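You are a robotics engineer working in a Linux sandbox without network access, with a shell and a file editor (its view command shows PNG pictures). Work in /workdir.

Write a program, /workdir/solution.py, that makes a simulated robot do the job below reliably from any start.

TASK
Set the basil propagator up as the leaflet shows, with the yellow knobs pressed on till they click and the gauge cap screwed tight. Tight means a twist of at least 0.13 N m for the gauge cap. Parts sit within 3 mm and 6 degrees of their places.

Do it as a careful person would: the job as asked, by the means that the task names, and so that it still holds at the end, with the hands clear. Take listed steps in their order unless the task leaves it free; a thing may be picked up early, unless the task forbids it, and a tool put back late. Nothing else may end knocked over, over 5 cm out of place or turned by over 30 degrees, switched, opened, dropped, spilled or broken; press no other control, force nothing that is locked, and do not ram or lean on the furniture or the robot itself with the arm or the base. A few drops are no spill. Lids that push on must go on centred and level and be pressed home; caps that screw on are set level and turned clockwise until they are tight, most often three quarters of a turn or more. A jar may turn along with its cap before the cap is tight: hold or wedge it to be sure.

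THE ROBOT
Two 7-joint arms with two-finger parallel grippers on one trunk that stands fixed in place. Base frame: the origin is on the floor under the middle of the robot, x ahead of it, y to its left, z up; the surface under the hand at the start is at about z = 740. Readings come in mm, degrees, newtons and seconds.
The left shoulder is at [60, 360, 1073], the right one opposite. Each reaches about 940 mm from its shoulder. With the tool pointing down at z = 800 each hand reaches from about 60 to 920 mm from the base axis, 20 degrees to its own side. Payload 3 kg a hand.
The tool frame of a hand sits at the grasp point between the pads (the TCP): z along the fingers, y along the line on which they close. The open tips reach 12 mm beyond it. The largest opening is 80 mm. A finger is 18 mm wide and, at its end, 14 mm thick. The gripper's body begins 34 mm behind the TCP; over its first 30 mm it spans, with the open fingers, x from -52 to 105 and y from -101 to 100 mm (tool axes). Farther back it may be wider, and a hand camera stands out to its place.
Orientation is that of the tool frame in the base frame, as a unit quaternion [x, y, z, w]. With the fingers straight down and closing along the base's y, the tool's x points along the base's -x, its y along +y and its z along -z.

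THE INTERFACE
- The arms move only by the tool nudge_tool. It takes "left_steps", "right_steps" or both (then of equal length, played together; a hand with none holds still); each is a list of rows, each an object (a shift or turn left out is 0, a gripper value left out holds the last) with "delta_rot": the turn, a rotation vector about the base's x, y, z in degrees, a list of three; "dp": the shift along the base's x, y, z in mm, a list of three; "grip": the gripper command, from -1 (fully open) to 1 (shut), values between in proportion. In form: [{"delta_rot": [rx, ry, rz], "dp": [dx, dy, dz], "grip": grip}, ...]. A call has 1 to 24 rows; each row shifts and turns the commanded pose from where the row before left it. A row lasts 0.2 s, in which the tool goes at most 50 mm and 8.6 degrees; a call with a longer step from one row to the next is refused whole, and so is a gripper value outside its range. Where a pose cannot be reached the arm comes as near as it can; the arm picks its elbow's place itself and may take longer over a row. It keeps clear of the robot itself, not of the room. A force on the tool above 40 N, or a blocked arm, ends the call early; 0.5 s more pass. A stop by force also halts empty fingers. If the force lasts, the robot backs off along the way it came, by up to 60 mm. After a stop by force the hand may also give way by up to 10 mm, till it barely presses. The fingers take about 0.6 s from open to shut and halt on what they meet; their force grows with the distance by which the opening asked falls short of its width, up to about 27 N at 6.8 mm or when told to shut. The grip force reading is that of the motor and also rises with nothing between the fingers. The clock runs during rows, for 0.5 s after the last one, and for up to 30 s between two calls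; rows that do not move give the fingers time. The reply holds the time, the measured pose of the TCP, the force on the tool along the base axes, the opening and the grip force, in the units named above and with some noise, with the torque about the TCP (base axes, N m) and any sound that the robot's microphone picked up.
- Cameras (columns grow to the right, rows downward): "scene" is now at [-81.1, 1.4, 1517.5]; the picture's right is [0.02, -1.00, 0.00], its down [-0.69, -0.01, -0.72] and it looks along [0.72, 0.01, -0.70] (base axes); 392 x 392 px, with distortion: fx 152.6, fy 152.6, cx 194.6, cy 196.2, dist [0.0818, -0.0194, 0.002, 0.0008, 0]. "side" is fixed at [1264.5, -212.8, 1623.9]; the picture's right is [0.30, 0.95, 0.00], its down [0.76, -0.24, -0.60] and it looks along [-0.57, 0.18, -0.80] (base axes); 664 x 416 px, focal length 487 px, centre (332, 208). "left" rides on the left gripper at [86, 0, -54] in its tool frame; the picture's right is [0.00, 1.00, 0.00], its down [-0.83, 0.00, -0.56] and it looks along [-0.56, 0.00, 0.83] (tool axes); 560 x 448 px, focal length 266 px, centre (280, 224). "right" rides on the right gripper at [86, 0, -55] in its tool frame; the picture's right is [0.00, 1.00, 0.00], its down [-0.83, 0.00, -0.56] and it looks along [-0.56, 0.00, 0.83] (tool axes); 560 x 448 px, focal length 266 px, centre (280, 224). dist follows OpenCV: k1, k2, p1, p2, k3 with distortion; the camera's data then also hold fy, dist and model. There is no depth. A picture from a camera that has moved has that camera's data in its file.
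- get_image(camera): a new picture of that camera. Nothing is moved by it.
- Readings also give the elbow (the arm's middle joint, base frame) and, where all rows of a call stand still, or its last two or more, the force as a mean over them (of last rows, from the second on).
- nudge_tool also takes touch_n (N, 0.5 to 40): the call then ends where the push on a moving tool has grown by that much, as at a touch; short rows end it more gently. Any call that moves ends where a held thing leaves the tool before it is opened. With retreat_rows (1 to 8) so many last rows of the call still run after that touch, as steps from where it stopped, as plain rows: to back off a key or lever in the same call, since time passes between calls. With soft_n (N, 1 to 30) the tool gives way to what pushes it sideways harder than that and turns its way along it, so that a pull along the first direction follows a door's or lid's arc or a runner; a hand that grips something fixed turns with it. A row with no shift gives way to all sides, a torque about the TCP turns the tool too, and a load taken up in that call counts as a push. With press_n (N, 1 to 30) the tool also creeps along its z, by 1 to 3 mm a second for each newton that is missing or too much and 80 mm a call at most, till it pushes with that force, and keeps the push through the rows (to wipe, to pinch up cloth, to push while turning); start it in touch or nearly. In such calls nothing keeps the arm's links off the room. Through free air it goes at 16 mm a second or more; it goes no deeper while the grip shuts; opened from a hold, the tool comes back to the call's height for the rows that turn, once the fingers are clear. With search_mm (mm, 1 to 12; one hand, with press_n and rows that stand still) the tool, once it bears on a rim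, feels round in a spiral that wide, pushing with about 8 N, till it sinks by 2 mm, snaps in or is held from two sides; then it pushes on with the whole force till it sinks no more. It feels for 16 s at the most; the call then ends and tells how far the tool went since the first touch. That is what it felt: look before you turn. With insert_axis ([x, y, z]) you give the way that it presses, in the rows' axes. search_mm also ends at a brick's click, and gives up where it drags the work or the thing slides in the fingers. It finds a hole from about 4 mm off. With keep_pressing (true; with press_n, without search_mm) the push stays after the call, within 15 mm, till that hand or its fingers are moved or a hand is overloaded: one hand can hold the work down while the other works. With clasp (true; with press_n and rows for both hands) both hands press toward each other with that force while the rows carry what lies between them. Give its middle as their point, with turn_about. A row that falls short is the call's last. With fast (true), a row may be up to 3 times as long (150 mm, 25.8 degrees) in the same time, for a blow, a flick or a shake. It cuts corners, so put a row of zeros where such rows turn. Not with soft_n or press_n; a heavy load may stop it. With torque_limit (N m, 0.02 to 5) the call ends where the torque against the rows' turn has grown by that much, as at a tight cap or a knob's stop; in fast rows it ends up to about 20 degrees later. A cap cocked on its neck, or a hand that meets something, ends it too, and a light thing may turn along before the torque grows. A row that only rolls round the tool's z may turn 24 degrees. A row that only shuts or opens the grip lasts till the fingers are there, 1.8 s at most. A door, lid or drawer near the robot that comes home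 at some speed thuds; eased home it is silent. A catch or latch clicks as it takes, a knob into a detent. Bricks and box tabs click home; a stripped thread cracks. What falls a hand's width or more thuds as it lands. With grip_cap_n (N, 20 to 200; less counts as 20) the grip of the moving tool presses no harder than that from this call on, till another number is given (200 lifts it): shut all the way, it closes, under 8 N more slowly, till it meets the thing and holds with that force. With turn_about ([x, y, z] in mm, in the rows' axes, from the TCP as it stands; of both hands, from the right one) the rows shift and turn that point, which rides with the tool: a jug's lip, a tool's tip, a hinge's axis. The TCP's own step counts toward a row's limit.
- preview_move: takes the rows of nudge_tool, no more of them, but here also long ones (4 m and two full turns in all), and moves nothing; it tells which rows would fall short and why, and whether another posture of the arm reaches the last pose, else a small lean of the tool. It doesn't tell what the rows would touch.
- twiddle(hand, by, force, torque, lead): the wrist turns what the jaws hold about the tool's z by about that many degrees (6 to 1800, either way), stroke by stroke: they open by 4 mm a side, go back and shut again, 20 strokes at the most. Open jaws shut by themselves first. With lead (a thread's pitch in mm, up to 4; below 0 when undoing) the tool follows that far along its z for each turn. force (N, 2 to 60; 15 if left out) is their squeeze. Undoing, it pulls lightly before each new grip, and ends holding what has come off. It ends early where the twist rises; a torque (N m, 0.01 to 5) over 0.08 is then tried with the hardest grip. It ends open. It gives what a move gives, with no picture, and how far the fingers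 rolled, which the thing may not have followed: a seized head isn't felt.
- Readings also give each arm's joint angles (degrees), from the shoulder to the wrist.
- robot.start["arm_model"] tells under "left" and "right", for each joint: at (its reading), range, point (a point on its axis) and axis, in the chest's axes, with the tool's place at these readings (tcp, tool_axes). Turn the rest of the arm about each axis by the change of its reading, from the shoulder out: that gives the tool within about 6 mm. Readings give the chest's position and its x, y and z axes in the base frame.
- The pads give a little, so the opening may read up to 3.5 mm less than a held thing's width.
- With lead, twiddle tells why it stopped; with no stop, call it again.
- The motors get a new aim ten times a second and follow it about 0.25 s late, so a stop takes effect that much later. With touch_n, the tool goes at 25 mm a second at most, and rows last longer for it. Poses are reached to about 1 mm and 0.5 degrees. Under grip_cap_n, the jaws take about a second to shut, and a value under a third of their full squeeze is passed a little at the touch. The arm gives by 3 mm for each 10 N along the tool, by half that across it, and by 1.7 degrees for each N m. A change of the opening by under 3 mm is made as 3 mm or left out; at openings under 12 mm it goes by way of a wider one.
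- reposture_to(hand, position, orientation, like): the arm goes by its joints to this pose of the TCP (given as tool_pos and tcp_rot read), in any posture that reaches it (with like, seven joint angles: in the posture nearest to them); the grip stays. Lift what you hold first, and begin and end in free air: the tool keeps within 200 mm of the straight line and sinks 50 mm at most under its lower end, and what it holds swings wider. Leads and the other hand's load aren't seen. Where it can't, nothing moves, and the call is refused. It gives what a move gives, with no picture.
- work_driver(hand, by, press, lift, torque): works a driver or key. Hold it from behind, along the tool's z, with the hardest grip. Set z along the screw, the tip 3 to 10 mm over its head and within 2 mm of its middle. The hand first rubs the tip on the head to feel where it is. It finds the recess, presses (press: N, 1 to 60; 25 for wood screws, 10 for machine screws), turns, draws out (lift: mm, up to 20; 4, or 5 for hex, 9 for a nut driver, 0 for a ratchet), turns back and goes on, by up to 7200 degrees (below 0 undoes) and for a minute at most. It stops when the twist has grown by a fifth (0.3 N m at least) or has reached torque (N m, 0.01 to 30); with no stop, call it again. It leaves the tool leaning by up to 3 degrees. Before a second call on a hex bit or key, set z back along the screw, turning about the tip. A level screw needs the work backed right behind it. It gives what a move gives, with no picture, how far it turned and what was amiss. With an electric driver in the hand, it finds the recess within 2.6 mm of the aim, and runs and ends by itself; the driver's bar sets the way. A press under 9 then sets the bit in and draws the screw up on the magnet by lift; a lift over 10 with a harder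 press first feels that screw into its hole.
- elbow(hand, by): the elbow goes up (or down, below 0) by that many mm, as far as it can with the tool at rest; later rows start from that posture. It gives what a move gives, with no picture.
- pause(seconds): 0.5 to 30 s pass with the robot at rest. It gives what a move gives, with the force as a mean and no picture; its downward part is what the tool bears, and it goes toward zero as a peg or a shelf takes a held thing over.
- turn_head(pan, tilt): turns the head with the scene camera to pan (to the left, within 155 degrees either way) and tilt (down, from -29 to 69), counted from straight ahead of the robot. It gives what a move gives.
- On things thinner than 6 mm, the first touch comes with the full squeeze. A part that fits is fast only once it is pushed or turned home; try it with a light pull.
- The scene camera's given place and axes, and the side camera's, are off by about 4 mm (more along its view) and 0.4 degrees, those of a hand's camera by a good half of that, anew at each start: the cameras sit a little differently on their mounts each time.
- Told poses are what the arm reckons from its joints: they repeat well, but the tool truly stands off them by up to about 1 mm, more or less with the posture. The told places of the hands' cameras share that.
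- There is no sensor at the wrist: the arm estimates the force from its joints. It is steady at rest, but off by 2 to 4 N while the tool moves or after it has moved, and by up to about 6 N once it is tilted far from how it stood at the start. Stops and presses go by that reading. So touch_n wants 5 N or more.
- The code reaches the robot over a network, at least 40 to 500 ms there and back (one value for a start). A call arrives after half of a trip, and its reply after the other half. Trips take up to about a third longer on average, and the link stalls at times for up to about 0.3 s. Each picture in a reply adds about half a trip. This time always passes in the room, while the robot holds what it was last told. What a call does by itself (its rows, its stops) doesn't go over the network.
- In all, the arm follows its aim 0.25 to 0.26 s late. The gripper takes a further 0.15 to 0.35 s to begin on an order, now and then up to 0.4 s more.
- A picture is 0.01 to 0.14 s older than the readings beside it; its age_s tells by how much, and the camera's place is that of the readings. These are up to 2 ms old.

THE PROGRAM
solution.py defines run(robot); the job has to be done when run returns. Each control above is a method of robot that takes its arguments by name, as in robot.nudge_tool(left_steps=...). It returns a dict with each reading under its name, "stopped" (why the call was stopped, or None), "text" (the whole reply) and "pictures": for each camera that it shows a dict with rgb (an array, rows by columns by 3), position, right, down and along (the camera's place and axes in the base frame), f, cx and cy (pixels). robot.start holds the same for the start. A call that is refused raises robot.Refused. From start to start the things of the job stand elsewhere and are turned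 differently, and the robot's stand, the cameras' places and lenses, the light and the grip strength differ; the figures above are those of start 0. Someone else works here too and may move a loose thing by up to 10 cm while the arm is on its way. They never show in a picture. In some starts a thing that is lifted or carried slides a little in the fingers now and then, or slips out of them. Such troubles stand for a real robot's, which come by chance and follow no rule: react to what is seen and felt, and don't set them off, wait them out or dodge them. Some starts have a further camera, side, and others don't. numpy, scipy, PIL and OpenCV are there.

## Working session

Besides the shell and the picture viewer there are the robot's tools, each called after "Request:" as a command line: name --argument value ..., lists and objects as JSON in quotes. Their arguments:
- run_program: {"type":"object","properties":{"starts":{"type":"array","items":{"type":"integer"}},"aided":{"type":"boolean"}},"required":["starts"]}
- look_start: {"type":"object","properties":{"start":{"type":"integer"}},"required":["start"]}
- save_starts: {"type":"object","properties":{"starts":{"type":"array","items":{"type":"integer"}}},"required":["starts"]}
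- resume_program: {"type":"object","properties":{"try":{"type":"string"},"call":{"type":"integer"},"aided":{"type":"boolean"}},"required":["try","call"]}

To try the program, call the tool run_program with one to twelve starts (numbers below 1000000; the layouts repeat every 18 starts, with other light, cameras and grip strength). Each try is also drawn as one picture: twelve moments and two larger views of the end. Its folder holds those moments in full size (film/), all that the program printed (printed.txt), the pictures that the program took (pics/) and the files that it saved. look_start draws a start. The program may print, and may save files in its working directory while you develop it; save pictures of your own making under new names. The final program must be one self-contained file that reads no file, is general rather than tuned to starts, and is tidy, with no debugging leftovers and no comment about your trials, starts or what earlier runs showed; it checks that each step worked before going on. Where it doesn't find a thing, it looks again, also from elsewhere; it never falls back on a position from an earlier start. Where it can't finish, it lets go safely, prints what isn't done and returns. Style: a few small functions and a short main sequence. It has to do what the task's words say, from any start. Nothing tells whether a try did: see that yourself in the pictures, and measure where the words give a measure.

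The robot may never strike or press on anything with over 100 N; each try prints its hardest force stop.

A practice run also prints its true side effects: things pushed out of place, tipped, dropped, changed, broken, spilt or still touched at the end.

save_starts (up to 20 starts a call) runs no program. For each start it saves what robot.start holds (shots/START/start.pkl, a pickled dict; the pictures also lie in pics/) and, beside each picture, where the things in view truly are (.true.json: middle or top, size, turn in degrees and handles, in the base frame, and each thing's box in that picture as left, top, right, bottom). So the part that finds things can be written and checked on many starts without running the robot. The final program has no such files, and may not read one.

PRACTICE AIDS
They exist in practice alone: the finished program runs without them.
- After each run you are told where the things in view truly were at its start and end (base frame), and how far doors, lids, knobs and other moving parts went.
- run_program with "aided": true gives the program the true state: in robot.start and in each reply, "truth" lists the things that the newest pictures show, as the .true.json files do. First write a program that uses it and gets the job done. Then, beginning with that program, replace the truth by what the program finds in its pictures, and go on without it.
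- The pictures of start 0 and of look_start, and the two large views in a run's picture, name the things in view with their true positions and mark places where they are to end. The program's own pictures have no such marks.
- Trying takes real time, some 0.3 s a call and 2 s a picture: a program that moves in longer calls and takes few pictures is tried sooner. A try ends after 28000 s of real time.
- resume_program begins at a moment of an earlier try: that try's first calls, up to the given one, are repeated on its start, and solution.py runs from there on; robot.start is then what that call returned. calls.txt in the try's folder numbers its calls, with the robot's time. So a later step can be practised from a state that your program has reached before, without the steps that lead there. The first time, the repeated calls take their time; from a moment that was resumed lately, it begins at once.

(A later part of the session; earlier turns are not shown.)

Request:
run_program --starts '[248,249,250,251,252,253,254,255,256,257,258,259]' --aided true

```text
start 248: the program ran to its end; ended at 2989 s after 1603 calls; force stops 0; side effects: herb dome0 on the floor; picture: runs/030_start248/film.png
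truly, at the start (base frame, mm): propagator tank middle [694.0, -78.0, 778.0], turned 9.0 degrees; planting deck middle [681.0, 241.0, 758.0], turned -91.0 degrees; level float middle [862.0, 288.0, 796.0], turned -91.0 degrees; seedling pot middle [601.0, -262.0, 766.0], turned -91.0 degrees; basil seedling middle [599.0, -344.0, 780.0], turned 179.0 degrees; clear dome middle [597.0, -429.0, 776.0], turned -91.0 degrees; seedling pot middle [679.0, -264.0, 766.0], turned -91.0 degrees; basil seedling middle [677.0, -346.0, 780.0], turned -146.0 degrees; clear dome middle [675.0, -431.0, 776.0], turned -91.0 degrees; seedling pot middle [757.0, -266.0, 766.0], turned -91.0 degrees; basil seedling middle [755.0, -348.0, 780.0], turned -111.0 degrees; clear dome middle [753.0, -433.0, 776.0], turned -91.0 degrees; seedling pot middle [835.0, -268.0, 766.0], turned -91.0 degrees; basil seedling middle [833.0, -350.0, 780.0], turned -76.0 degrees; clear dome middle [831.0, -435.0, 776.0], turned -91.0 degrees; locking knob middle [895.0, 338.0, 751.0], turned -57.0 degrees
truly, at the end (base frame, mm): propagator tank middle [626.0, -45.0, 778.0], turned 90.0 degrees; planting deck middle [626.0, -46.0, 814.0], turned -90.0 degrees; level float middle [862.0, 288.0, 796.0], turned -91.0 degrees; seedling pot middle [668.0, -97.0, 794.0], turned -48.0 degrees; basil seedling middle [586.0, -99.0, 811.0], turned -88.0 degrees; clear dome middle [-148.0, -330.0, 30.0], turned -101.0 degrees; seedling pot middle [586.0, -100.0, 794.0], turned -134.0 degrees; basil seedling middle [584.0, 8.0, 811.0], turned -22.0 degrees; clear dome middle [668.0, -97.0, 838.0], turned -72.0 degrees; seedling pot middle [584.0, 8.0, 794.0], turned -165.0 degrees; basil seedling middle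 [670.0, -98.0, 811.0], turned -90.0 degrees; clear dome middle [667.0, 8.0, 838.0], turned -63.0 degrees; seedling pot middle [668.0, 7.0, 794.0], turned -98.0 degrees; basil seedling middle [667.0, 8.0, 811.0], turned -46.0 degrees; clear dome middle [584.0, 9.0, 838.0], turned -58.0 degrees; locking knob middle [895.0, 338.0, 751.0], turned -57.0 degrees
Trouble: dropped on purpose.
Trouble: dropped on purpose.
Trouble: the seedling is not where it was seen.
Trouble: the seedling gives no good grip.
Trouble: the fingers did not close on the dome.
Trouble: dropped on purpose.
Trouble: no dome is to be found.
Trouble: no dome is to be found.
Trouble: no dome is to be found.
Trouble: no dome is to be found.
GAVE UP dome the dome could not be brought to its place
The propagator is set up.

start 249: the program ran to its end; ended at 3699 s after 2107 calls; force stops 0; side effects: herb dome1 on the floor; herb dome0 is still touched; picture: runs/030_start249/film.png
truly, at the start (base frame, mm): propagator tank middle [736.0, -60.0, 778.0], turned 86.0 degrees; planting deck middle [665.0, 237.0, 758.0], turned -87.0 degrees; level float middle [843.0, 295.0, 796.0], turned -87.0 degrees; seedling pot middle [593.0, -273.0, 766.0], turned -91.0 degrees; basil seedling middle [592.0, -355.0, 780.0], turned 179.0 degrees; clear dome middle [591.0, -440.0, 776.0], turned -91.0 degrees; seedling pot middle [671.0, -274.0, 766.0], turned -91.0 degrees; basil seedling middle [670.0, -356.0, 780.0], turned -146.0 degrees; clear dome middle [669.0, -441.0, 776.0], turned -91.0 degrees; seedling pot middle [749.0, -275.0, 766.0], turned -91.0 degrees; basil seedling middle [748.0, -357.0, 780.0], turned -111.0 degrees; clear dome middle [747.0, -442.0, 776.0],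 turned -91.0 degrees; seedling pot middle [827.0, -276.0, 766.0], turned -91.0 degrees; basil seedling middle [826.0, -358.0, 780.0], turned -76.0 degrees; clear dome middle [825.0, -443.0, 776.0], turned -91.0 degrees; locking knob middle [864.0, 363.0, 751.0], turned 92.0 degrees
truly, at the end (base frame, mm): propagator tank middle [623.0, -52.0, 778.0], turned 90.0 degrees; planting deck middle [624.0, -52.0, 814.0], turned -90.0 degrees; level float middle [843.0, 295.0, 796.0], turned -87.0 degrees; seedling pot middle [663.0, -106.0, 794.0], turned -50.0 degrees; basil seedling middle [582.0, 0.0, 811.0], turned -147.0 degrees; clear dome middle [632.0, -305.0, 774.0], turned -128.0 degrees; seedling pot middle [583.0, -105.0, 794.0], turned -142.0 degrees; basil seedling middle [586.0, -226.0, 767.0], turned -11.0 degrees; clear dome middle [-261.0, -398.0, 30.0], turned 12.0 degrees; seedling pot middle [583.0, 0.0, 794.0], turned -114.0 degrees; basil seedling middle [662.0, -108.0, 811.0], turned -102.0 degrees; clear dome middle [663.0, -108.0, 838.0], turned -61.0 degrees; seedling pot middle [665.0, 0.0, 794.0], turned -105.0 degrees; basil seedling middle [665.0, -1.0, 811.0], turned -45.0 degrees; clear dome middle [665.0, -1.0, 838.0], turned -54.0 degrees; locking knob middle [864.0, 363.0, 751.0], turned 92.0 degrees
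Trouble: dropped on purpose.
Trouble: dropped on purpose.
Trouble: dropped on purpose.
Trouble: the seedling is not seen in the fingers.
Trouble: the seedling gives no good grip.
Trouble: the seedling gives no good grip.
Trouble: the seedling is not seen in the fingers.
GAVE UP seedling the seedling could not be brought to its place
Trouble: dropped on purpose.
Trouble: dropped on purpose.
CRASH TimeoutError: practice time is up

start 250: the program ran to its end; ended at 2698 s after 1232 calls; force stops 0; side effects: none; picture: runs/030_start250/film.png
truly, at the start (base frame, mm): propagator tank middle [791.0, -50.0, 778.0], turned -16.0 degrees; planting deck middle [684.0, 241.0, 758.0], turned -87.0 degrees; level float middle [861.0, 300.0, 796.0], turned -87.0 degrees; seedling pot middle [608.0, -273.0, 766.0], turned -91.0 degrees; basil seedling middle [607.0, -355.0, 780.0], turned 179.0 degrees; clear dome middle [605.0, -440.0, 776.0], turned -91.0 degrees; seedling pot middle [686.0, -274.0, 766.0], turned -91.0 degrees; basil seedling middle [685.0, -356.0, 780.0], turned -146.0 degrees; clear dome middle [683.0, -441.0, 776.0], turned -91.0 degrees; seedling pot middle [764.0, -276.0, 766.0], turned -91.0 degrees; basil seedling middle [763.0, -358.0, 780.0], turned -111.0 degrees; clear dome middle [761.0, -443.0, 776.0], turned -91.0 degrees; seedling pot middle [842.0, -277.0, 766.0], turned -91.0 degrees; basil seedling middle [841.0, -359.0, 780.0], turned -76.0 degrees; clear dome middle [839.0, -444.0, 776.0], turned -91.0 degrees; locking knob middle [828.0, 370.0, 751.0], turned -85.0 degrees
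truly, at the end (base frame, mm): propagator tank middle [640.0, -37.0, 778.0], turned 90.0 degrees; planting deck middle [640.0, -38.0, 814.0], turned -89.0 degrees; level float middle [640.0, -36.0, 793.0], turned 120.0 degrees; seedling pot middle [608.0, -273.0, 766.0], turned -91.0 degrees; basil seedling middle [607.0, -355.0, 780.0], turned 179.0 degrees; clear dome middle [605.0, -440.0, 776.0], turned -91.0 degrees; seedling pot middle [686.0, -274.0, 766.0], turned -91.0 degrees; basil seedling middle [685.0, -356.0, 780.0], turned -146.0 degrees; clear dome middle [683.0, -441.0, 776.0], turned -91.0 degrees; seedling pot middle [764.0, -276.0, 766.0], turned -91.0 degrees; basil seedling middle [763.0, -358.0, 780.0], turned -111.0 degrees; clear dome middle [761.0, -443.0, 776.0], turned -91.0 degrees; seedling pot middle [842.0, -277.0, 766.0], turned -91.0 degrees; basil seedling middle [841.0, -359.0, 780.0], turned -76.0 degrees; clear dome middle [839.0, -444.0, 776.0], turned -91.0 degrees; locking knob middle [572.0, -141.0, 814.0], turned 142.0 degrees
Trouble: dropped on purpose.
Trouble: dropped on purpose.
Trouble: the knob cannot be reached.
Trouble: the knob cannot be reached.
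Trouble: the knob cannot be reached.
Trouble: the knob cannot be reached.
Trouble: the knob cannot be reached.
GAVE UP knob the knob could not be brought to its place
Trouble: dropped on purpose.
Trouble: the float gives no good grip.
Trouble: the float is not in the fingers.
Trouble: dropped on purpose.
The propagator is set up.

start 251: the program ran to its end; ended at 2859 s after 1622 calls; force stops 0; side effects: herb dome0 on the floor; picture: runs/030_start251/film.png
truly, at the start (base frame, mm): propagator tank middle [782.0, -51.0, 778.0], turned 4.0 degrees; planting deck middle [667.0, 249.0, 758.0], turned -88.0 degrees; level float middle [845.0, 303.0, 796.0], turned -88.0 degrees; seedling pot middle [616.0, -267.0, 766.0], turned -92.0 degrees; basil seedling middle [614.0, -349.0, 780.0], turned 178.0 degrees; clear dome middle [611.0, -434.0, 776.0], turned -92.0 degrees; seedling pot middle [694.0, -269.0, 766.0], turned -92.0 degrees; basil seedling middle [692.0, -351.0, 780.0], turned -147.0 degrees; clear dome middle [689.0, -436.0, 776.0], turned -92.0 degrees; seedling pot middle [772.0, -271.0, 766.0], turned -92.0 degrees; basil seedling middle [770.0, -353.0, 780.0], turned -112.0 degrees; clear dome middle [767.0, -438.0, 776.0], turned -92.0 degrees; seedling pot middle [850.0, -274.0, 766.0], turned -92.0 degrees; basil seedling middle [848.0, -356.0, 780.0], turned -77.0 degrees; clear dome middle [845.0, -440.0, 776.0], turned -92.0 degrees; locking knob middle [870.0, 355.0, 751.0], turned 137.0 degrees
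truly, at the end (base frame, mm): propagator tank middle [644.0, -39.0, 778.0], turned 90.0 degrees; planting deck middle [644.0, -39.0, 814.0], turned -90.0 degrees; level float middle [845.0, 303.0, 796.0], turned -88.0 degrees; seedling pot middle [686.0, -93.0, 794.0], turned -48.0 degrees; basil seedling middle [605.0, -94.0, 811.0], turned 38.0 degrees; clear dome middle [-236.0, -126.0, 40.0], turned -112.0 degrees; seedling pot middle [603.0, 13.0, 794.0], turned -105.0 degrees; basil seedling middle [686.0, 12.0, 811.0], turned -118.0 degrees; clear dome middle [686.0, -94.0, 838.0], turned -62.0 degrees; seedling pot middle [604.0, -93.0, 794.0], turned -49.0 degrees; basil seedling middle [686.0, -94.0, 811.0], turned -70.0 degrees; clear dome middle [604.0, 11.0, 838.0], turned 79.0 degrees; seedling pot middle [686.0, 13.0, 794.0], turned -98.0 degrees; basil seedling middle [603.0, 12.0, 811.0], turned -50.0 degrees; clear dome middle [686.0, 12.0, 838.0], turned -55.0 degrees; locking knob middle [870.0, 355.0, 751.0], turned 137.0 degrees
Trouble: dropped on purpose.
Trouble: dropped on purpose.
Trouble: dropped on purpose.
Trouble: dropped on purpose.
Trouble: dropped on purpose.
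Trouble: dropped on purpose.
Trouble: dropped on purpose.
Trouble: dropped on purpose.
Trouble: no dome is to be found.
Trouble: no dome is to be found.
Trouble: no dome is to be found.
Trouble: no dome is to be found.
GAVE UP dome the dome could not be brought to its place
The propagator is set up.

start 252: the program ran to its end; ended at 2648 s after 1568 calls; force stops 1, the hardest at 40 N; side effects: herb dome1 on the floor; picture: runs/030_start252/film.png
truly, at the start (base frame, mm): propagator tank middle [698.0, -28.0, 778.0], turned -175.0 degrees; planting deck middle [670.0, 291.0, 758.0], turned -90.0 degrees; level float middle [850.0, 341.0, 796.0], turned -90.0 degrees; seedling pot middle [633.0, -224.0, 766.0], turned -89.0 degrees; basil seedling middle [635.0, -306.0, 780.0], turned -179.0 degrees; clear dome middle [637.0, -391.0, 776.0], turned -89.0 degrees; seedling pot middle [711.0, -222.0, 766.0], turned -89.0 degrees; basil seedling middle [713.0, -304.0, 780.0], turned -144.0 degrees; clear dome middle [715.0, -389.0, 776.0], turned -89.0 degrees; seedling pot middle [789.0, -221.0, 766.0], turned -89.0 degrees; basil seedling middle [791.0, -303.0, 780.0], turned -109.0 degrees; clear dome middle [793.0, -388.0, 776.0], turned -89.0 degrees; seedling pot middle [867.0, -219.0, 766.0], turned -89.0 degrees; basil seedling middle [869.0, -301.0, 780.0], turned -74.0 degrees; clear dome middle [871.0, -386.0, 776.0], turned -89.0 degrees; locking knob middle [813.0, 418.0, 751.0], turned -134.0 degrees
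truly, at the end (base frame, mm): propagator tank middle [648.0, 6.0, 778.0], turned -90.0 degrees; planting deck middle [647.0, 7.0, 814.0], turned -90.0 degrees; level float middle [850.0, 341.0, 796.0], turned -90.0 degrees; seedling pot middle [688.0, 60.0, 794.0], turned -18.0 degrees; basil seedling middle [689.0, -47.0, 811.0], turned -139.0 degrees; clear dome middle [688.0, -46.0, 838.0], turned -59.0 degrees; seedling pot middle [688.0, -47.0, 794.0], turned -174.0 degrees; basil seedling middle [701.0, 4.0, 823.0], turned -72.0 degrees; clear dome middle [794.0, 351.0, 30.0], turned -13.0 degrees; seedling pot middle [605.0, 60.0, 794.0], turned -163.0 degrees; basil seedling middle [606.0, 60.0, 811.0], turned -110.0 degrees; clear dome middle [688.0, 59.0, 838.0], turned -52.0 degrees; seedling pot middle [605.0, -46.0, 794.0], turned -49.0 degrees; basil seedling middle [959.0, -298.0, 757.0], turned -83.0 degrees; clear dome middle [605.0, 61.0, 838.0], turned -46.0 degrees; locking knob middle [813.0, 418.0, 751.0], turned -134.0 degrees
Trouble: dropped on purpose.
Trouble: the seedling is not seen in the fingers.
Trouble: the seedling cannot be reached.
Trouble: the seedling cannot be reached.
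Trouble: the seedling cannot be reached.
GAVE UP seedling the seedling could not be brought to its place
Trouble: the seedling cannot be reached.
Trouble: the seedling does not go into its place.
Trouble: the seedling does not go into its place.
Trouble: dropped on purpose.
Trouble: the seedling cannot be reached.
Trouble: the seedling cannot be reached.
Trouble: the seedling cannot be reached.
Trouble: the seedling cannot be reached.
Trouble: the seedling cannot be reached.
GAVE UP seedling the seedling could not be brought to its place
Trouble: dropped on purpose.
Trouble: the dome is not where it was seen.
Trouble: dropped on purpose.
Trouble: no dome is to be found.
Trouble: no dome is to be found.
Trouble: no dome is to be found.
Trouble: no dome is to be found.
GAVE UP dome the dome could not be brought to its place
The propagator is set up.

start 253: the program ran to its end; ended at 3361 s after 2122 calls; force stops 0; side effects: herb dome0 on the floor; picture: runs/030_start253/film.png
truly, at the start (base frame, mm): propagator tank middle [761.0, -55.0, 778.0], turned -9.0 degrees; planting deck middle [649.0, 241.0, 758.0], turned -88.0 degrees; level float middle [827.0, 298.0, 796.0], turned -88.0 degrees; seedling pot middle [630.0, -281.0, 766.0], turned -90.0 degrees; basil seedling middle [630.0, -363.0, 780.0], turned -180.0 degrees; clear dome middle [631.0, -448.0, 776.0], turned -90.0 degrees; seedling pot middle [708.0, -281.0, 766.0], turned -90.0 degrees; basil seedling middle [708.0, -363.0, 780.0], turned -145.0 degrees; clear dome middle [709.0, -448.0, 776.0], turned -90.0 degrees; seedling pot middle [786.0, -281.0, 766.0], turned -90.0 degrees; basil seedling middle [786.0, -363.0, 780.0], turned -110.0 degrees; clear dome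 middle [787.0, -448.0, 776.0], turned -90.0 degrees; seedling pot middle [864.0, -281.0, 766.0], turned -90.0 degrees; basil seedling middle [864.0, -363.0, 780.0], turned -75.0 degrees; clear dome middle [865.0, -448.0, 776.0], turned -90.0 degrees; locking knob middle [804.0, 356.0, 751.0], turned 156.0 degrees
truly, at the end (base frame, mm): propagator tank middle [626.0, -47.0, 778.0], turned 91.0 degrees; planting deck middle [625.0, -47.0, 814.0], turned -89.0 degrees; level float middle [827.0, 299.0, 796.0], turned -88.0 degrees; seedling pot middle [666.0, 5.0, 794.0], turned -78.0 degrees; basil seedling middle [666.0, -99.0, 811.0], turned 176.0 degrees; clear dome middle [816.0, -111.0, 30.0], turned -131.0 degrees; seedling pot middle [584.0, -102.0, 794.0], turned -159.0 degrees; basil seedling middle [667.0, 6.0, 811.0], turned -113.0 degrees; clear dome middle [584.0, 5.0, 838.0], turned 21.0 degrees; seedling pot middle [666.0, -99.0, 794.0], turned -92.0 degrees; basil seedling middle [585.0, -101.0, 811.0], turned -163.0 degrees; clear dome middle [667.0, 5.0, 838.0], turned -62.0 degrees; seedling pot middle [583.0, 5.0, 794.0], turned -71.0 degrees; basil seedling middle [583.0, 4.0, 811.0], turned -39.0 degrees; clear dome middle [667.0, -99.0, 838.0], turned -60.0 degrees; locking knob middle [804.0, 357.0, 751.0], turned 155.0 degrees
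Trouble: the tank is not where it was seen.
Trouble: dropped on purpose.
Trouble: dropped on purpose.
Trouble: dropped on purpose.
Trouble: dropped on purpose.
Trouble: the seedling is not seen in the fingers.
Trouble: the seedling is not seen in the fingers.
Trouble: dropped on purpose.
Trouble: dropped on purpose.
Trouble: the seedling is not seen in the fingers.
Trouble: dropped on purpose.
Trouble: dropped on purpose.
Trouble: dropped on purpose.
Trouble: no dome is to be found.
Trouble: no dome is to be found.
Trouble: no dome is to be found.
Trouble: no dome is to be found.
Trouble: no dome is to be found.
GAVE UP dome the dome could not be brought to its place
The propagator is set up.

start 254: the program ran to its end; ended at 3523 s after 1822 calls; force stops 0; side effects: none; picture: runs/030_start254/film.png
truly, at the start (base frame, mm): propagator tank middle [726.0, -75.0, 778.0], turned -168.0 degrees; planting deck middle [663.0, 237.0, 758.0], turned -89.0 degrees; level float middle [842.0, 289.0, 796.0], turned -89.0 degrees; seedling pot middle [623.0, -261.0, 766.0], turned -93.0 degrees; basil seedling middle [619.0, -343.0, 780.0], turned 177.0 degrees; clear dome middle [615.0, -428.0, 776.0], turned -93.0 degrees; seedling pot middle [701.0, -265.0, 766.0], turned -93.0 degrees; basil seedling middle [697.0, -347.0, 780.0], turned -148.0 degrees; clear dome middle [693.0, -432.0, 776.0], turned -93.0 degrees; seedling pot middle [779.0, -268.0, 766.0], turned -93.0 degrees; basil seedling middle [775.0, -350.0, 780.0], turned -113.0 degrees; clear dome middle [771.0, -435.0, 776.0], turned -93.0 degrees; seedling pot middle [857.0, -272.0, 766.0], turned -93.0 degrees; basil seedling middle [853.0, -354.0, 780.0], turned -78.0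 degrees; clear dome middle [849.0, -439.0, 776.0], turned -93.0 degrees; locking knob middle [784.0, 329.0, 751.0], turned -179.0 degrees
truly, at the end (base frame, mm): propagator tank middle [639.0, -45.0, 778.0], turned -90.0 degrees; planting deck middle [639.0, -45.0, 814.0], turned -90.0 degrees; level float middle [723.0, 211.0, 753.0], turned -156.0 degrees; seedling pot middle [623.0, -261.0, 766.0], turned -93.0 degrees; basil seedling middle [619.0, -343.0, 780.0], turned 177.0 degrees; clear dome middle [615.0, -428.0, 776.0], turned -93.0 degrees; seedling pot middle [701.0, -265.0, 766.0], turned -93.0 degrees; basil seedling middle [697.0, -347.0, 780.0], turned -148.0 degrees; clear dome middle [693.0, -432.0, 776.0], turned -93.0 degrees; seedling pot middle [779.0, -268.0, 766.0], turned -93.0 degrees; basil seedling middle [775.0, -350.0, 780.0], turned -113.0 degrees; clear dome middle [771.0, -435.0, 776.0], turned -93.0 degrees; seedling pot middle [857.0, -272.0, 766.0], turned -93.0 degrees; basil seedling middle [853.0, -354.0, 780.0], turned -78.0 degrees; clear dome middle [849.0, -439.0, 776.0], turned -93.0 degrees; locking knob middle [707.0, 57.0, 814.0], turned 108.0 degrees
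Trouble: dropped on purpose.
Trouble: dropped on purpose.
Trouble: there is no room to put the knob down.
Trouble: there is no room to put the knob down.
Trouble: there is no room to put the knob down.
Trouble: there is no room to put the knob down.
Trouble: there is no room to put the knob down.
GAVE UP knob the knob could not be brought to its place
Trouble: dropped on purpose.
Trouble: the float gives no good grip.
Trouble: the float gives no good grip.
Trouble: the float gives no good grip.
Trouble: the float gives no good grip.
GAVE UP float the float could not be brought to its place
Trouble: dropped on purpose.
CRASH TimeoutError: practice time is up

start 255: the program ran to its end; ended at 1902 s after 1056 calls; force stops 2, the hardest at 40 N; side effects: herb dome0 on the floor; picture: runs/030_start255/film.png
truly, at the start (base frame, mm): propagator tank middle [770.0, -13.0, 778.0], turned -90.0 degrees; planting deck middle [669.0, 292.0, 758.0], turned -92.0 degrees; level float middle [851.0, 334.0, 796.0], turned -92.0 degrees; seedling pot middle [597.0, -222.0, 766.0], turned -87.0 degrees; basil seedling middle [601.0, -304.0, 780.0], turned -177.0 degrees; clear dome middle [606.0, -389.0, 776.0], turned -87.0 degrees; seedling pot middle [675.0, -218.0, 766.0], turned -87.0 degrees; basil seedling middle [679.0, -300.0, 780.0], turned -142.0 degrees; clear dome middle [683.0, -385.0, 776.0], turned -87.0 degrees; seedling pot middle [753.0, -214.0, 766.0], turned -87.0 degrees; basil seedling middle [757.0, -296.0, 780.0], turned -107.0 degrees; clear dome middle [761.0, -381.0, 776.0], turned -87.0 degrees; seedling pot middle [831.0, -210.0, 766.0], turned -87.0 degrees; basil seedling middle [835.0, -292.0, 780.0], turned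 -72.0 degrees; clear dome middle [839.0, -377.0, 776.0], turned -87.0 degrees; locking knob middle [800.0, 409.0, 751.0], turned -170.0 degrees
truly, at the end (base frame, mm): propagator tank middle [622.0, 0.0, 778.0], turned -91.0 degrees; planting deck middle [621.0, 1.0, 814.0], turned -91.0 degrees; level float middle [851.0, 334.0, 796.0], turned -92.0 degrees; seedling pot middle [662.0, -52.0, 794.0], turned -58.0 degrees; basil seedling middle [579.0, -51.0, 811.0], turned -171.0 degrees; clear dome middle [762.0, -397.0, 30.0], turned -99.0 degrees; seedling pot middle [581.0, 55.0, 794.0], turned -105.0 degrees; basil seedling middle [662.0, -52.0, 811.0], turned -121.0 degrees; clear dome middle [580.0, 56.0, 838.0], turned -46.0 degrees; seedling pot middle [580.0, -51.0, 794.0], turned -104.0 degrees; basil seedling middle [581.0, 55.0, 811.0], turned -74.0 degrees; clear dome middle [662.0, -51.0, 838.0], turned -58.0 degrees; seedling pot middle [664.0, 53.0, 794.0], turned -92.0 degrees; basil seedling middle [663.0, 52.0, 811.0], turned -42.0 degrees; clear dome middle [663.0, 54.0, 838.0], turned -51.0 degrees; locking knob middle [800.0, 409.0, 751.0], turned -170.0 degrees
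Trouble: the left hand was stopped: stopped in row 2 (left hand): the force on the tool passed its limit at 40 N (the readings are from after the stop); the commanded pose is now the measured one.
Trouble: the pot is not where it was seen.
Trouble: dropped on purpose.
Trouble: dropped on purpose.
Trouble: no dome is to be found.
Trouble: no dome is to be found.
Trouble: no dome is to be found.
Trouble: no dome is to be found.
GAVE UP dome the dome could not be brought to its place
The propagator is set up.

start 256: the program ran to its end; ended at 1419 s after 825 calls; force stops 0; side effects: none; picture: runs/030_start256/film.png
truly, at the start (base frame, mm): propagator tank middle [745.0, -22.0, 778.0], turned -85.0 degrees; planting deck middle [646.0, 290.0, 758.0], turned 86.0 degrees; level float middle [840.0, 344.0, 796.0], turned -92.0 degrees; seedling pot middle [586.0, -225.0, 766.0], turned -89.0 degrees; basil seedling middle [588.0, -307.0, 780.0], turned -179.0 degrees; clear dome middle [589.0, -392.0, 776.0], turned -89.0 degrees; seedling pot middle [664.0, -223.0, 766.0], turned -89.0 degrees; basil seedling middle [666.0, -305.0, 780.0], turned -144.0 degrees; clear dome middle [667.0, -390.0, 776.0], turned -89.0 degrees; seedling pot middle [742.0, -222.0, 766.0], turned -89.0 degrees; basil seedling middle [744.0, -304.0, 780.0], turned -109.0 degrees; clear dome middle [745.0, -389.0, 776.0], turned -89.0 degrees; seedling pot middle [820.0, -221.0, 766.0], turned -89.0 degrees; basil seedling middle [822.0, -303.0, 780.0], turned -74.0 degrees; clear dome middle [823.0, -388.0, 776.0], turned -89.0 degrees; locking knob middle [774.0, 300.0, 751.0], turned 13.0 degrees
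truly, at the end (base frame, mm): propagator tank middle [622.0, 10.0, 778.0], turned -88.0 degrees; planting deck middle [623.0, 9.0, 814.0], turned 92.0 degrees; level float middle [621.0, 10.0, 793.0], turned -19.0 degrees; seedling pot middle [586.0, -225.0, 766.0], turned -89.0 degrees; basil seedling middle [588.0, -307.0, 780.0], turned -179.0 degrees; clear dome middle [589.0, -392.0, 776.0], turned -89.0 degrees; seedling pot middle [664.0, -223.0, 766.0], turned -89.0 degrees; basil seedling middle [666.0, -305.0, 780.0], turned -144.0 degrees; clear dome middle [667.0, -390.0, 776.0], turned -89.0 degrees; seedling pot middle [742.0, -222.0, 766.0], turned -89.0 degrees; basil seedling middle [744.0, -304.0, 780.0], turned -109.0 degrees; clear dome middle [745.0, -389.0, 776.0], turned -89.0 degrees; seedling pot middle [820.0, -221.0, 766.0], turned -89.0 degrees; basil seedling middle [822.0, -303.0, 780.0], turned -74.0 degrees; clear dome middle [823.0, -388.0, 776.0], turned -89.0 degrees; locking knob middle [557.0, -95.0, 814.0], turned -157.0 degrees
Trouble: dropped on purpose.
Trouble: dropped on purpose.
Trouble: there is no room to put the knob down.
Trouble: there is no room to put the knob down.
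Trouble: there is no room to put the knob down.
Trouble: there is no room to put the knob down.
Trouble: there is no room to put the knob down.
GAVE UP knob the knob could not be brought to its place
Trouble: dropped on purpose.
Trouble: dropped on purpose.
The propagator is set up.

start 257: the program ran to its end; ended at 2124 s after 1136 calls; force stops 0; side effects: herb knob0 on the floor; picture: runs/030_start257/film.png
truly, at the start (base frame, mm): propagator tank middle [779.0, -46.0, 778.0], turned -70.0 degrees; planting deck middle [667.0, 253.0, 758.0], turned -89.0 degrees; level float middle [846.0, 306.0, 796.0], turned -89.0 degrees; seedling pot middle [611.0, -274.0, 766.0], turned -86.0 degrees; basil seedling middle [618.0, -355.0, 780.0], turned -176.0 degrees; clear dome middle [624.0, -440.0, 776.0], turned -86.0 degrees; seedling pot middle [689.0, -268.0, 766.0], turned -86.0 degrees; basil seedling middle [695.0, -349.0, 780.0], turned -141.0 degrees; clear dome middle [702.0, -434.0, 776.0], turned -86.0 degrees; seedling pot middle [767.0, -261.0, 766.0], turned -86.0 degrees; basil seedling middle [773.0, -343.0, 780.0], turned -106.0 degrees; clear dome middle [780.0, -428.0, 776.0], turned -86.0 degrees; seedling pot middle [845.0, -255.0, 766.0], turned -86.0 degrees; basil seedling middle [851.0, -337.0, 780.0], turned -71.0 degrees; clear dome middle [858.0, -422.0, 776.0], turned -86.0 degrees; locking knob middle [874.0, 260.0, 751.0], turned 114.0 degrees
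truly, at the end (base frame, mm): propagator tank middle [641.0, -44.0, 778.0], turned -90.0 degrees; planting deck middle [642.0, -44.0, 814.0], turned -90.0 degrees; level float middle [641.0, -43.0, 793.0], turned -131.0 degrees; seedling pot middle [611.0, -274.0, 766.0], turned -86.0 degrees; basil seedling middle [618.0, -355.0, 780.0], turned -176.0 degrees; clear dome middle [624.0, -440.0, 776.0], turned -86.0 degrees; seedling pot middle [689.0, -268.0, 766.0], turned -86.0 degrees; basil seedling middle [695.0, -349.0, 780.0], turned -141.0 degrees; clear dome middle [702.0, -434.0, 776.0], turned -86.0 degrees; seedling pot middle [767.0, -261.0, 766.0], turned -86.0 degrees; basil seedling middle [773.0, -343.0, 780.0], turned -106.0 degrees; clear dome middle [780.0, -428.0, 776.0], turned -86.0 degrees; seedling pot middle [845.0, -255.0, 766.0], turned -86.0 degrees; basil seedling middle [851.0, -337.0, 780.0], turned -71.0 degrees; clear dome middle [858.0, -422.0, 776.0], turned -86.0 degrees; locking knob middle [-295.0, -1658.0, 9.0], turned -93.0 degrees
Trouble: dropped on purpose.
Trouble: dropped on purpose.
Trouble: dropped on purpose.
Trouble: the knob cannot be reached.
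Trouble: the knob cannot be reached.
Trouble: the knob cannot be reached.
Trouble: the knob cannot be reached.
GAVE UP knob the knob could not be brought to its place
Trouble: the knob cannot be reached.
Trouble: the knob cannot be reached.
Trouble: the knob cannot be reached.
Trouble: the knob cannot be reached.
Trouble: the knob cannot be reached.
GAVE UP knob the knob could not be brought to its place
Trouble: dropped on purpose.
Trouble: dropped on purpose.
The propagator is set up.

start 258: the program ran to its end; ended at 1889 s after 1071 calls; force stops 0; side effects: none; picture: runs/030_start258/film.png
truly, at the start (base frame, mm): propagator tank middle [694.0, -96.0, 778.0], turned 29.0 degrees; planting deck middle [661.0, 198.0, 758.0], turned -92.0 degrees; level float middle [843.0, 242.0, 796.0], turned -92.0 degrees; seedling pot middle [620.0, -311.0, 766.0], turned -93.0 degrees; basil seedling middle [615.0, -393.0, 780.0], turned 177.0 degrees; clear dome middle [610.0, -478.0, 776.0], turned -93.0 degrees; seedling pot middle [698.0, -315.0, 766.0], turned -93.0 degrees; basil seedling middle [693.0, -397.0, 780.0], turned -148.0 degrees; clear dome middle [688.0, -482.0, 776.0], turned -93.0 degrees; seedling pot middle [776.0, -320.0, 766.0], turned -93.0 degrees; basil seedling middle [771.0, -402.0, 780.0], turned -113.0 degrees; clear dome middle [766.0, -487.0, 776.0], turned -93.0 degrees; seedling pot middle [854.0, -324.0, 766.0], turned -93.0 degrees; basil seedling middle [849.0, -406.0, 780.0], turned -78.0 degrees; clear dome middle [844.0, -491.0, 776.0], turned -93.0 degrees; locking knob middle [793.0, 240.0, 751.0], turned -168.0 degrees
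truly, at the end (base frame, mm): propagator tank middle [637.0, -96.0, 778.0], turned 90.0 degrees; planting deck middle [637.0, -96.0, 814.0], turned -90.0 degrees; level float middle [637.0, -96.0, 793.0], turned -64.0 degrees; seedling pot middle [620.0, -311.0, 766.0], turned -93.0 degrees; basil seedling middle [615.0, -393.0, 780.0], turned 177.0 degrees; clear dome middle [610.0, -478.0, 776.0], turned -93.0 degrees; seedling pot middle [698.0, -315.0, 766.0], turned -93.0 degrees; basil seedling middle [693.0, -397.0, 780.0], turned -148.0 degrees; clear dome middle [688.0, -482.0, 776.0], turned -93.0 degrees; seedling pot middle [776.0, -320.0, 766.0], turned -93.0 degrees; basil seedling middle [771.0, -402.0, 780.0], turned -113.0 degrees; clear dome middle [766.0, -487.0, 776.0], turned -93.0 degrees; seedling pot middle [854.0, -324.0, 766.0], turned -93.0 degrees; basil seedling middle [849.0, -406.0, 780.0], turned -78.0 degrees; clear dome middle [844.0, -491.0, 776.0], turned -93.0 degrees; locking knob middle [568.0, -198.0, 814.0], turned -176.0 degrees
Trouble: dropped on purpose.
Trouble: there is no room to put the float down.
Trouble: dropped on purpose.
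Trouble: there is no room to put the knob down.
Trouble: there is no room to put the knob down.
Trouble: there is no room to put the knob down.
GAVE UP knob the knob could not be brought to its place
Trouble: there is no room to put the knob down.
Trouble: there is no room to put the knob down.
Trouble: there is no room to put the knob down.
Trouble: there is no room to put the knob down.
Trouble: there is no room to put the knob down.
GAVE UP knob the knob could not be brought to its place
Trouble: dropped on purpose.
Trouble: dropped on purpose.
Trouble: the fingers do not get round the gauge cap.
Trouble: the fingers do not get round the gauge cap.
Trouble: the fingers do not get round the gauge cap.
Trouble: the fingers do not get round the gauge cap.
GAVE UP gauge cap the gauge cap could not be brought to its place
The propagator is set up.

start 259: the program ran to its end; ended at 1766 s after 996 calls; force stops 0; side effects: none; picture: runs/030_start259/film.png
truly, at the start (base frame, mm): propagator tank middle [716.0, 17.0, 778.0], turned -176.0 degrees; planting deck middle [670.0, 291.0, 758.0], turned -90.0 degrees; level float middle [850.0, 341.0, 796.0], turned -90.0 degrees; seedling pot middle [621.0, -202.0, 766.0], turned -95.0 degrees; basil seedling middle [614.0, -283.0, 780.0], turned 175.0 degrees; clear dome middle [607.0, -368.0, 776.0], turned -95.0 degrees; seedling pot middle [699.0, -208.0, 766.0], turned -95.0 degrees; basil seedling middle [692.0, -290.0, 780.0], turned -150.0 degrees; clear dome middle [685.0, -375.0, 776.0], turned -95.0 degrees; seedling pot middle [776.0, -215.0, 766.0], turned -95.0 degrees; basil seedling middle [770.0, -296.0, 780.0], turned -115.0 degrees; clear dome middle [762.0, -381.0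, 776.0], turned -95.0 degrees; seedling pot middle [854.0, -221.0, 766.0], turned -95.0 degrees; basil seedling middle [847.0, -303.0, 780.0], turned -80.0 degrees; clear dome middle [840.0, -388.0, 776.0], turned -95.0 degrees; locking knob middle [882.0, 407.0, 751.0], turned 48.0 degrees
truly, at the end (base frame, mm): propagator tank middle [648.0, 3.0, 778.0], turned -90.0 degrees; planting deck middle [647.0, 3.0, 814.0], turned -90.0 degrees; level float middle [647.0, 3.0, 793.0], turned -129.0 degrees; seedling pot middle [621.0, -202.0, 766.0], turned -95.0 degrees; basil seedling middle [614.0, -283.0, 780.0], turned 175.0 degrees; clear dome middle [607.0, -368.0, 776.0], turned -95.0 degrees; seedling pot middle [699.0, -208.0, 766.0], turned -95.0 degrees; basil seedling middle [692.0, -290.0, 780.0], turned -150.0 degrees; clear dome middle [685.0, -375.0, 776.0], turned -95.0 degrees; seedling pot middle [776.0, -215.0, 766.0], turned -95.0 degrees; basil seedling middle [770.0, -296.0, 780.0], turned -115.0 degrees; clear dome middle [762.0, -381.0, 776.0], turned -95.0 degrees; seedling pot middle [854.0, -221.0, 766.0], turned -95.0 degrees; basil seedling middle [847.0, -303.0, 780.0], turned -80.0 degrees; clear dome middle [840.0, -388.0, 776.0], turned -95.0 degrees; locking knob middle [580.0, -100.0, 814.0], turned -8.0 degrees
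Trouble: dropped on purpose.
Trouble: the fingers do not get round the knob.
Trouble: dropped on purpose.
Trouble: dropped on purpose.
Trouble: dropped on purpose.
Trouble: no gauge cap is to be found.
Trouble: the gauge cap cannot be reached.
Trouble: the gauge cap cannot be reached.
Trouble: no gauge cap is to be found.
GAVE UP gauge cap the gauge cap could not be brought to its place
The propagator is set up.
```

```bash
cd /workdir; python3 ev.py 030 dome 14 | cut -c1-520
```

```text
248 dome F(830,-434 t0 l0 y-6 g9)@1565 T:the fingers did not close on F(828,-344 t0 l0 y1 g9)@1606 
248 dome F(597,-428 t0 l0 y-7 g9)@1651 T:DROP T:no dome is to be found T:no dome is to be found T:no dome is to be found T:no dome is to be found GAVE UP 
249 dome F(766,-283 t0 l0 y6 g9)@2570 T:DROP F(825,-444 t0 l0 y-6 g9)@2620 
249 dome F(669,-442 t0 l0 y-8 g9)@2717 T:DROP F(647,-298 t148 l25 y24 g37)@2819 CRASH 
251 dome F(790,-277 t0 l0 y6 g9)@1020 T:DROP F(846,-441 t0 l0 y-6 g9)@1069 
251 dome F(769,-439 t0 l0 y-6 g9)@1116 T:DROP F(691,-437 t0 l0 y-7 g9)@1179 
251 dome F(575,-329 t147 l-15 y21 g12)@1227 P(m6 622,-448 y103 l33) F(632,-474 t91 l30 y-76 g14)@1268 P(m39 619,-438 y-77 l-62) F(619,-435 t0 l0 y-8 g9)@1311 T:DROP F(800,-387 t148 l30 y-5 g27)@1359 P(m7 626,-418 y63 l-30) F(631,-404 t90 l30 y62 g16)@1401 P(m39 619,-431 y63 l-58) F(619,-432 t0 l0 y-7 g9)@1444 
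251 dome F(645,-252 t147 l30 y113 g27)@1494 P(m8 678,-366 y68 l-26) F(685,-352 t90 l30 y68 g16)@1533 P(m39 621,-377 y68 l-58) F(621,-380 t0 l0 y-2 g9)@1574 T:DROP T:no dome is to be found T:no dome is to be found T:no dome is to be found T:no dome is to be found GAVE UP 
252 dome F(714,-390 t0 l0 y-3 g9)@1684 T:DROP F(636,-391 t0 l0 y-3 g9)@1732 T:is not where it was seen F(725,-382 t0 l0 y-2 g9)@1770 
252 dome F(914,-285 t99 l30 y-1 g13)@1866 P(m36 640,-337 y-28 l-62) F(642,-339 t0 l0 y2 g9)@1908 T:DROP T:no dome is to be found T:no dome is to be found T:no dome is to be found T:no dome is to be found GAVE UP 
253 dome F(634,-288 t0 l0 y7 g9)@1939 T:DROP F(802,-288 t0 l0 y6 g9)@1992 
253 dome F(709,-449 t0 l0 y-8 g9)@2038 T:DROP F(864,-449 t0 l6 y-6 g9)@2088 
253 dome F(624,-240 t10 l0 y90 g50)@2135 P(m36 802,-342 y92 l-8) F(802,-338 t0 l0 y2 g9)@2171 T:DROP F(650,-385 t148 l20 y6 g47)@2241 P(m7 696,-328 y52 l-36) F(702,-312 t90 l30 y51 g15)@2280 P(m38 637,-338 y52 l-58) F(636,-339 t0 l0 y2 g9)@2320 
253 dome T:no dome is to be found T:no dome is to be found T:no dome is to be found T:no dome is to be found T:no dome is to be found GAVE UP 
255 dome F(606,-388 t0 l0 y-3 g9)@1099 T:DROP T:no dome is to be found T:no dome is to be found T:no dome is to be found T:no dome is to be found GAVE UP 
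```

```bash
cd /workdir; python3 ev.py 030 seedling 14 | cut -c1-560; python3 ev.py 030 pot 14 | cut -c1-400
```

```text
248 seedling F(677,-346 t0 l0 y1 g17)@349 T:DROP F(833,-350 t0 l0 y1 g16)@425 
248 seedling F(599,-344 t0 l0 y2 g14)@480 T:DROP F(755,-348 t0 l0 y1 g14)@542 
248 seedling F(673,-327 t86 l-35 y83 g20)@599 T:is not where it was seen F(678,-326 t86 l-35 y91 g20)@643 P(m32 607,-264 y60 l33) F(674,-291 t86 l-20 y91 g12)@719 P(m5 818,-252 y117 l-24) F(672,-265 t88 l0 y87 g10)@785 P(m5 819,-255 y117 l-4) F(838,-293 t87 l25 y-63 g14)@837 P(m36 610,-268 y-20 l-63) F(618,-288 t86 l0 y114 g18)@908 P(m5 820,-257 y-63 l0) F(837,-294 t87 l25 y-64 g14)@964 P(m36 610,-268 y-20 l-63) ..+6 F(605,-267 t0 l0 y10 g16)@1163
248 seedling F(dome 752,-432 t0 l0 y-6 g38)@1219 P(m38 605,-266 y-0 l0) F(dome 675,-431 t0 l0 y-6 g23)@1254 P(m37 828,-272 y-3 l0) F(620,-380 t87 l-40 y-5 g13)@1289 P(m26 715,-378 y-71 l32) F(714,-376 t0 l0 y-1 g16)@1417 
249 seedling F(670,-357 t0 l0 y0 g17)@411 T:DROP F(827,-359 t0 l0 y0 g17)@472 
249 seedling F(dome 591,-441 t0 l0 y-9 g38)@642 P(m37 765,-281 y-4 l0) F(642,-311 t86 l20 y-3 g24)@681 P(m35 601,-281 y-41 l-64) F(598,-307 t0 l0 y6 g16)@790 T:DROP F(597,-290 t87 l-10 y83 g15)@852 P(m6 598,-352 y-87 l-10) F(596,-310 t88 l25 y93 g13)@905 P(m34 599,-280 y-41 l-63) F(596,-340 t0 l0 y2 g16)@1021 T:is not seen in the fingers P(m38 599,-279 y19 l0) F(600,-322 t88 l-35 y80 g11)@1102 ..+45 GAVE UP
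251 seedling F(849,-356 t0 l0 y0 g17)@447 T:DROP F(693,-352 t0 l0 y1 g16)@533 
251 seedling F(615,-350 t0 l0 y1 g14)@599 T:DROP F(771,-354 t0 l0 y-20 g14)@672 
251 seedling F(742,-305 t0 l0 y5 g16)@747 T:DROP F(710,-260 t0 l0 y9 g16)@813 
251 seedling F(dome 613,-435 t0 l0 y-8 g39)@870 P(m37 789,-278 y-4 l0) F(627,-304 t87 l20 y9 g24)@905 P(m34 627,-278 y-41 l-64) F(622,-272 t0 l0 y9 g16)@963 
252 seedling F(790,-303 t0 l0 y4 g16)@350 T:DROP F(712,-305 t0 l0 y5 g16)@435 T:is not seen in the fingers P(m34 751,-279 y37 l0) F(693,-0 t76 l0 y0 g-99)@533 T:cannot be reached F(693,0 t76 l0 y0 g-99)@566 T:cannot be reached F(693,-0 t77 l0 y0 g-99)@600 T:cannot be reached GAVE UP 
252 seedling F(693,0 t76 l0 y0 g-99)@638 T:cannot be reached F(634,-306 t0 l0 y5 g15)@658 T:does not go into its place P(m34 639,-282 y18 l0) F(639,-283 t0 l0 y8 g15)@859 T:does not go into its place P(m35 638,-283 y18 l0) F(639,-284 t0 l0 y8 g15)@1061 FORCE 
252 seedling F(868,-302 t0 l6 y4 g16)@1231 T:DROP F(729,-200 t86 l0 y0 g-99)@1293 F(689,-239 t87 l25 y1 g14)@1315 P(m35 638,-232 y-57 l-59) F(629,-246 t77 l20 y10 g22)@1374 P(m38 640,-230 y-17 l-56) F(626,-226 t0 l0 y13 g16)@1427 
252 seedling F(923,-303 t88 l0 y0 g-99)@1482 T:cannot be reached F(923,-303 t88 l0 y0 g-99)@1511 T:cannot be reached F(922,-303 t87 l0 y0 g-99)@1541 T:cannot be reached F(923,-303 t88 l0 y0 g-99)@1571 T:cannot be reached F(922,-303 t87 l0 y0 g-99)@1601 T:cannot be reached GAVE UP 
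253 seedling F(630,-364 t0 l0 y-0 g17)@497 T:DROP F(708,-364 t0 l0 y-0 g17)@615 
253 seedling F(787,-364 t0 l0 y-0 g14)@684 T:DROP F(587,-321 t104 l15 y22 g12)@746 T:is not seen in the fingers P(m6 673,-297 y37 l-1) F(685,-288 t0 l0 y7 g14)@814 
253 seedling F(803,-363 t46 l5 y10 g1)@931 T:is not seen in the fingers P(m4 703,-302 y-43 l-35) F(814,-364 t0 l0 y-0 g16)@1034 T:DROP F(868,-365 t0 l6 y-0 g16)@1127 
253 seedling F(dome 631,-449 t0 l0 y-9 g38)@1189 P(m39 635,-287 y-3 l0) F(dome 786,-449 t0 l0 y-7 g36)@1224 P(m34 802,-287 y-4 l0) F(793,-375 t88 l5 y27 g9)@1259 P(m3 618,-402 y27 l5) F(654,-386 t88 l25 y25 g13)@1407 P(m31 634,-451 y-99 l-63) F(636,-394 t0 l0 y-3 g16)@1516 T:DROP F(592,-347 t108 l15 y-11 g30)@1631 T:is not seen in the fingers P(m2 618,-454 y21 l-5) F(656,-440 t88 l25 y20 g14)@1720 ..+4 F(635,-448 t0 l0 y-9 g16)@1876
255 seedling F(601,-303 t0 l0 y6 g15)@631 T:DROP F(680,-298 t0 l0 y6 g15)@707 
255 seedling F(598,-225 t78 l20 y0 g9)@850 P(m37 605,-226 y-16 l-56) F(592,-222 t0 l0 y15 g22)@902 
249 pot F(749,-276 t0 l0 y7 g6)@264 T:DROP F(724,-282 t0 l0 y17 g7)@320 
251 pot F(773,-272 t0 l0 y77 g23)@307 T:DROP F(714,-248 t78 l-5 y84 g15)@361 P(m21 846,-280 y136 l-65) F(835,-272 t0 l0 y46 g14)@401 
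253 pot F(630,-282 t0 l0 y-42 g17)@202 T:DROP F(668,-314 t0 l0 y4 g6)@261 
253 pot F(708,-282 t0 l0 y77 g21)@352 T:DROP F(864,-282 t0 l6 y-14 g8)@406 
255 pot F(753,-212 t0 l0 y12 g7)@475 T:is not where it was seen F(664,-200 t0 l0 y45 g15)@518 
```

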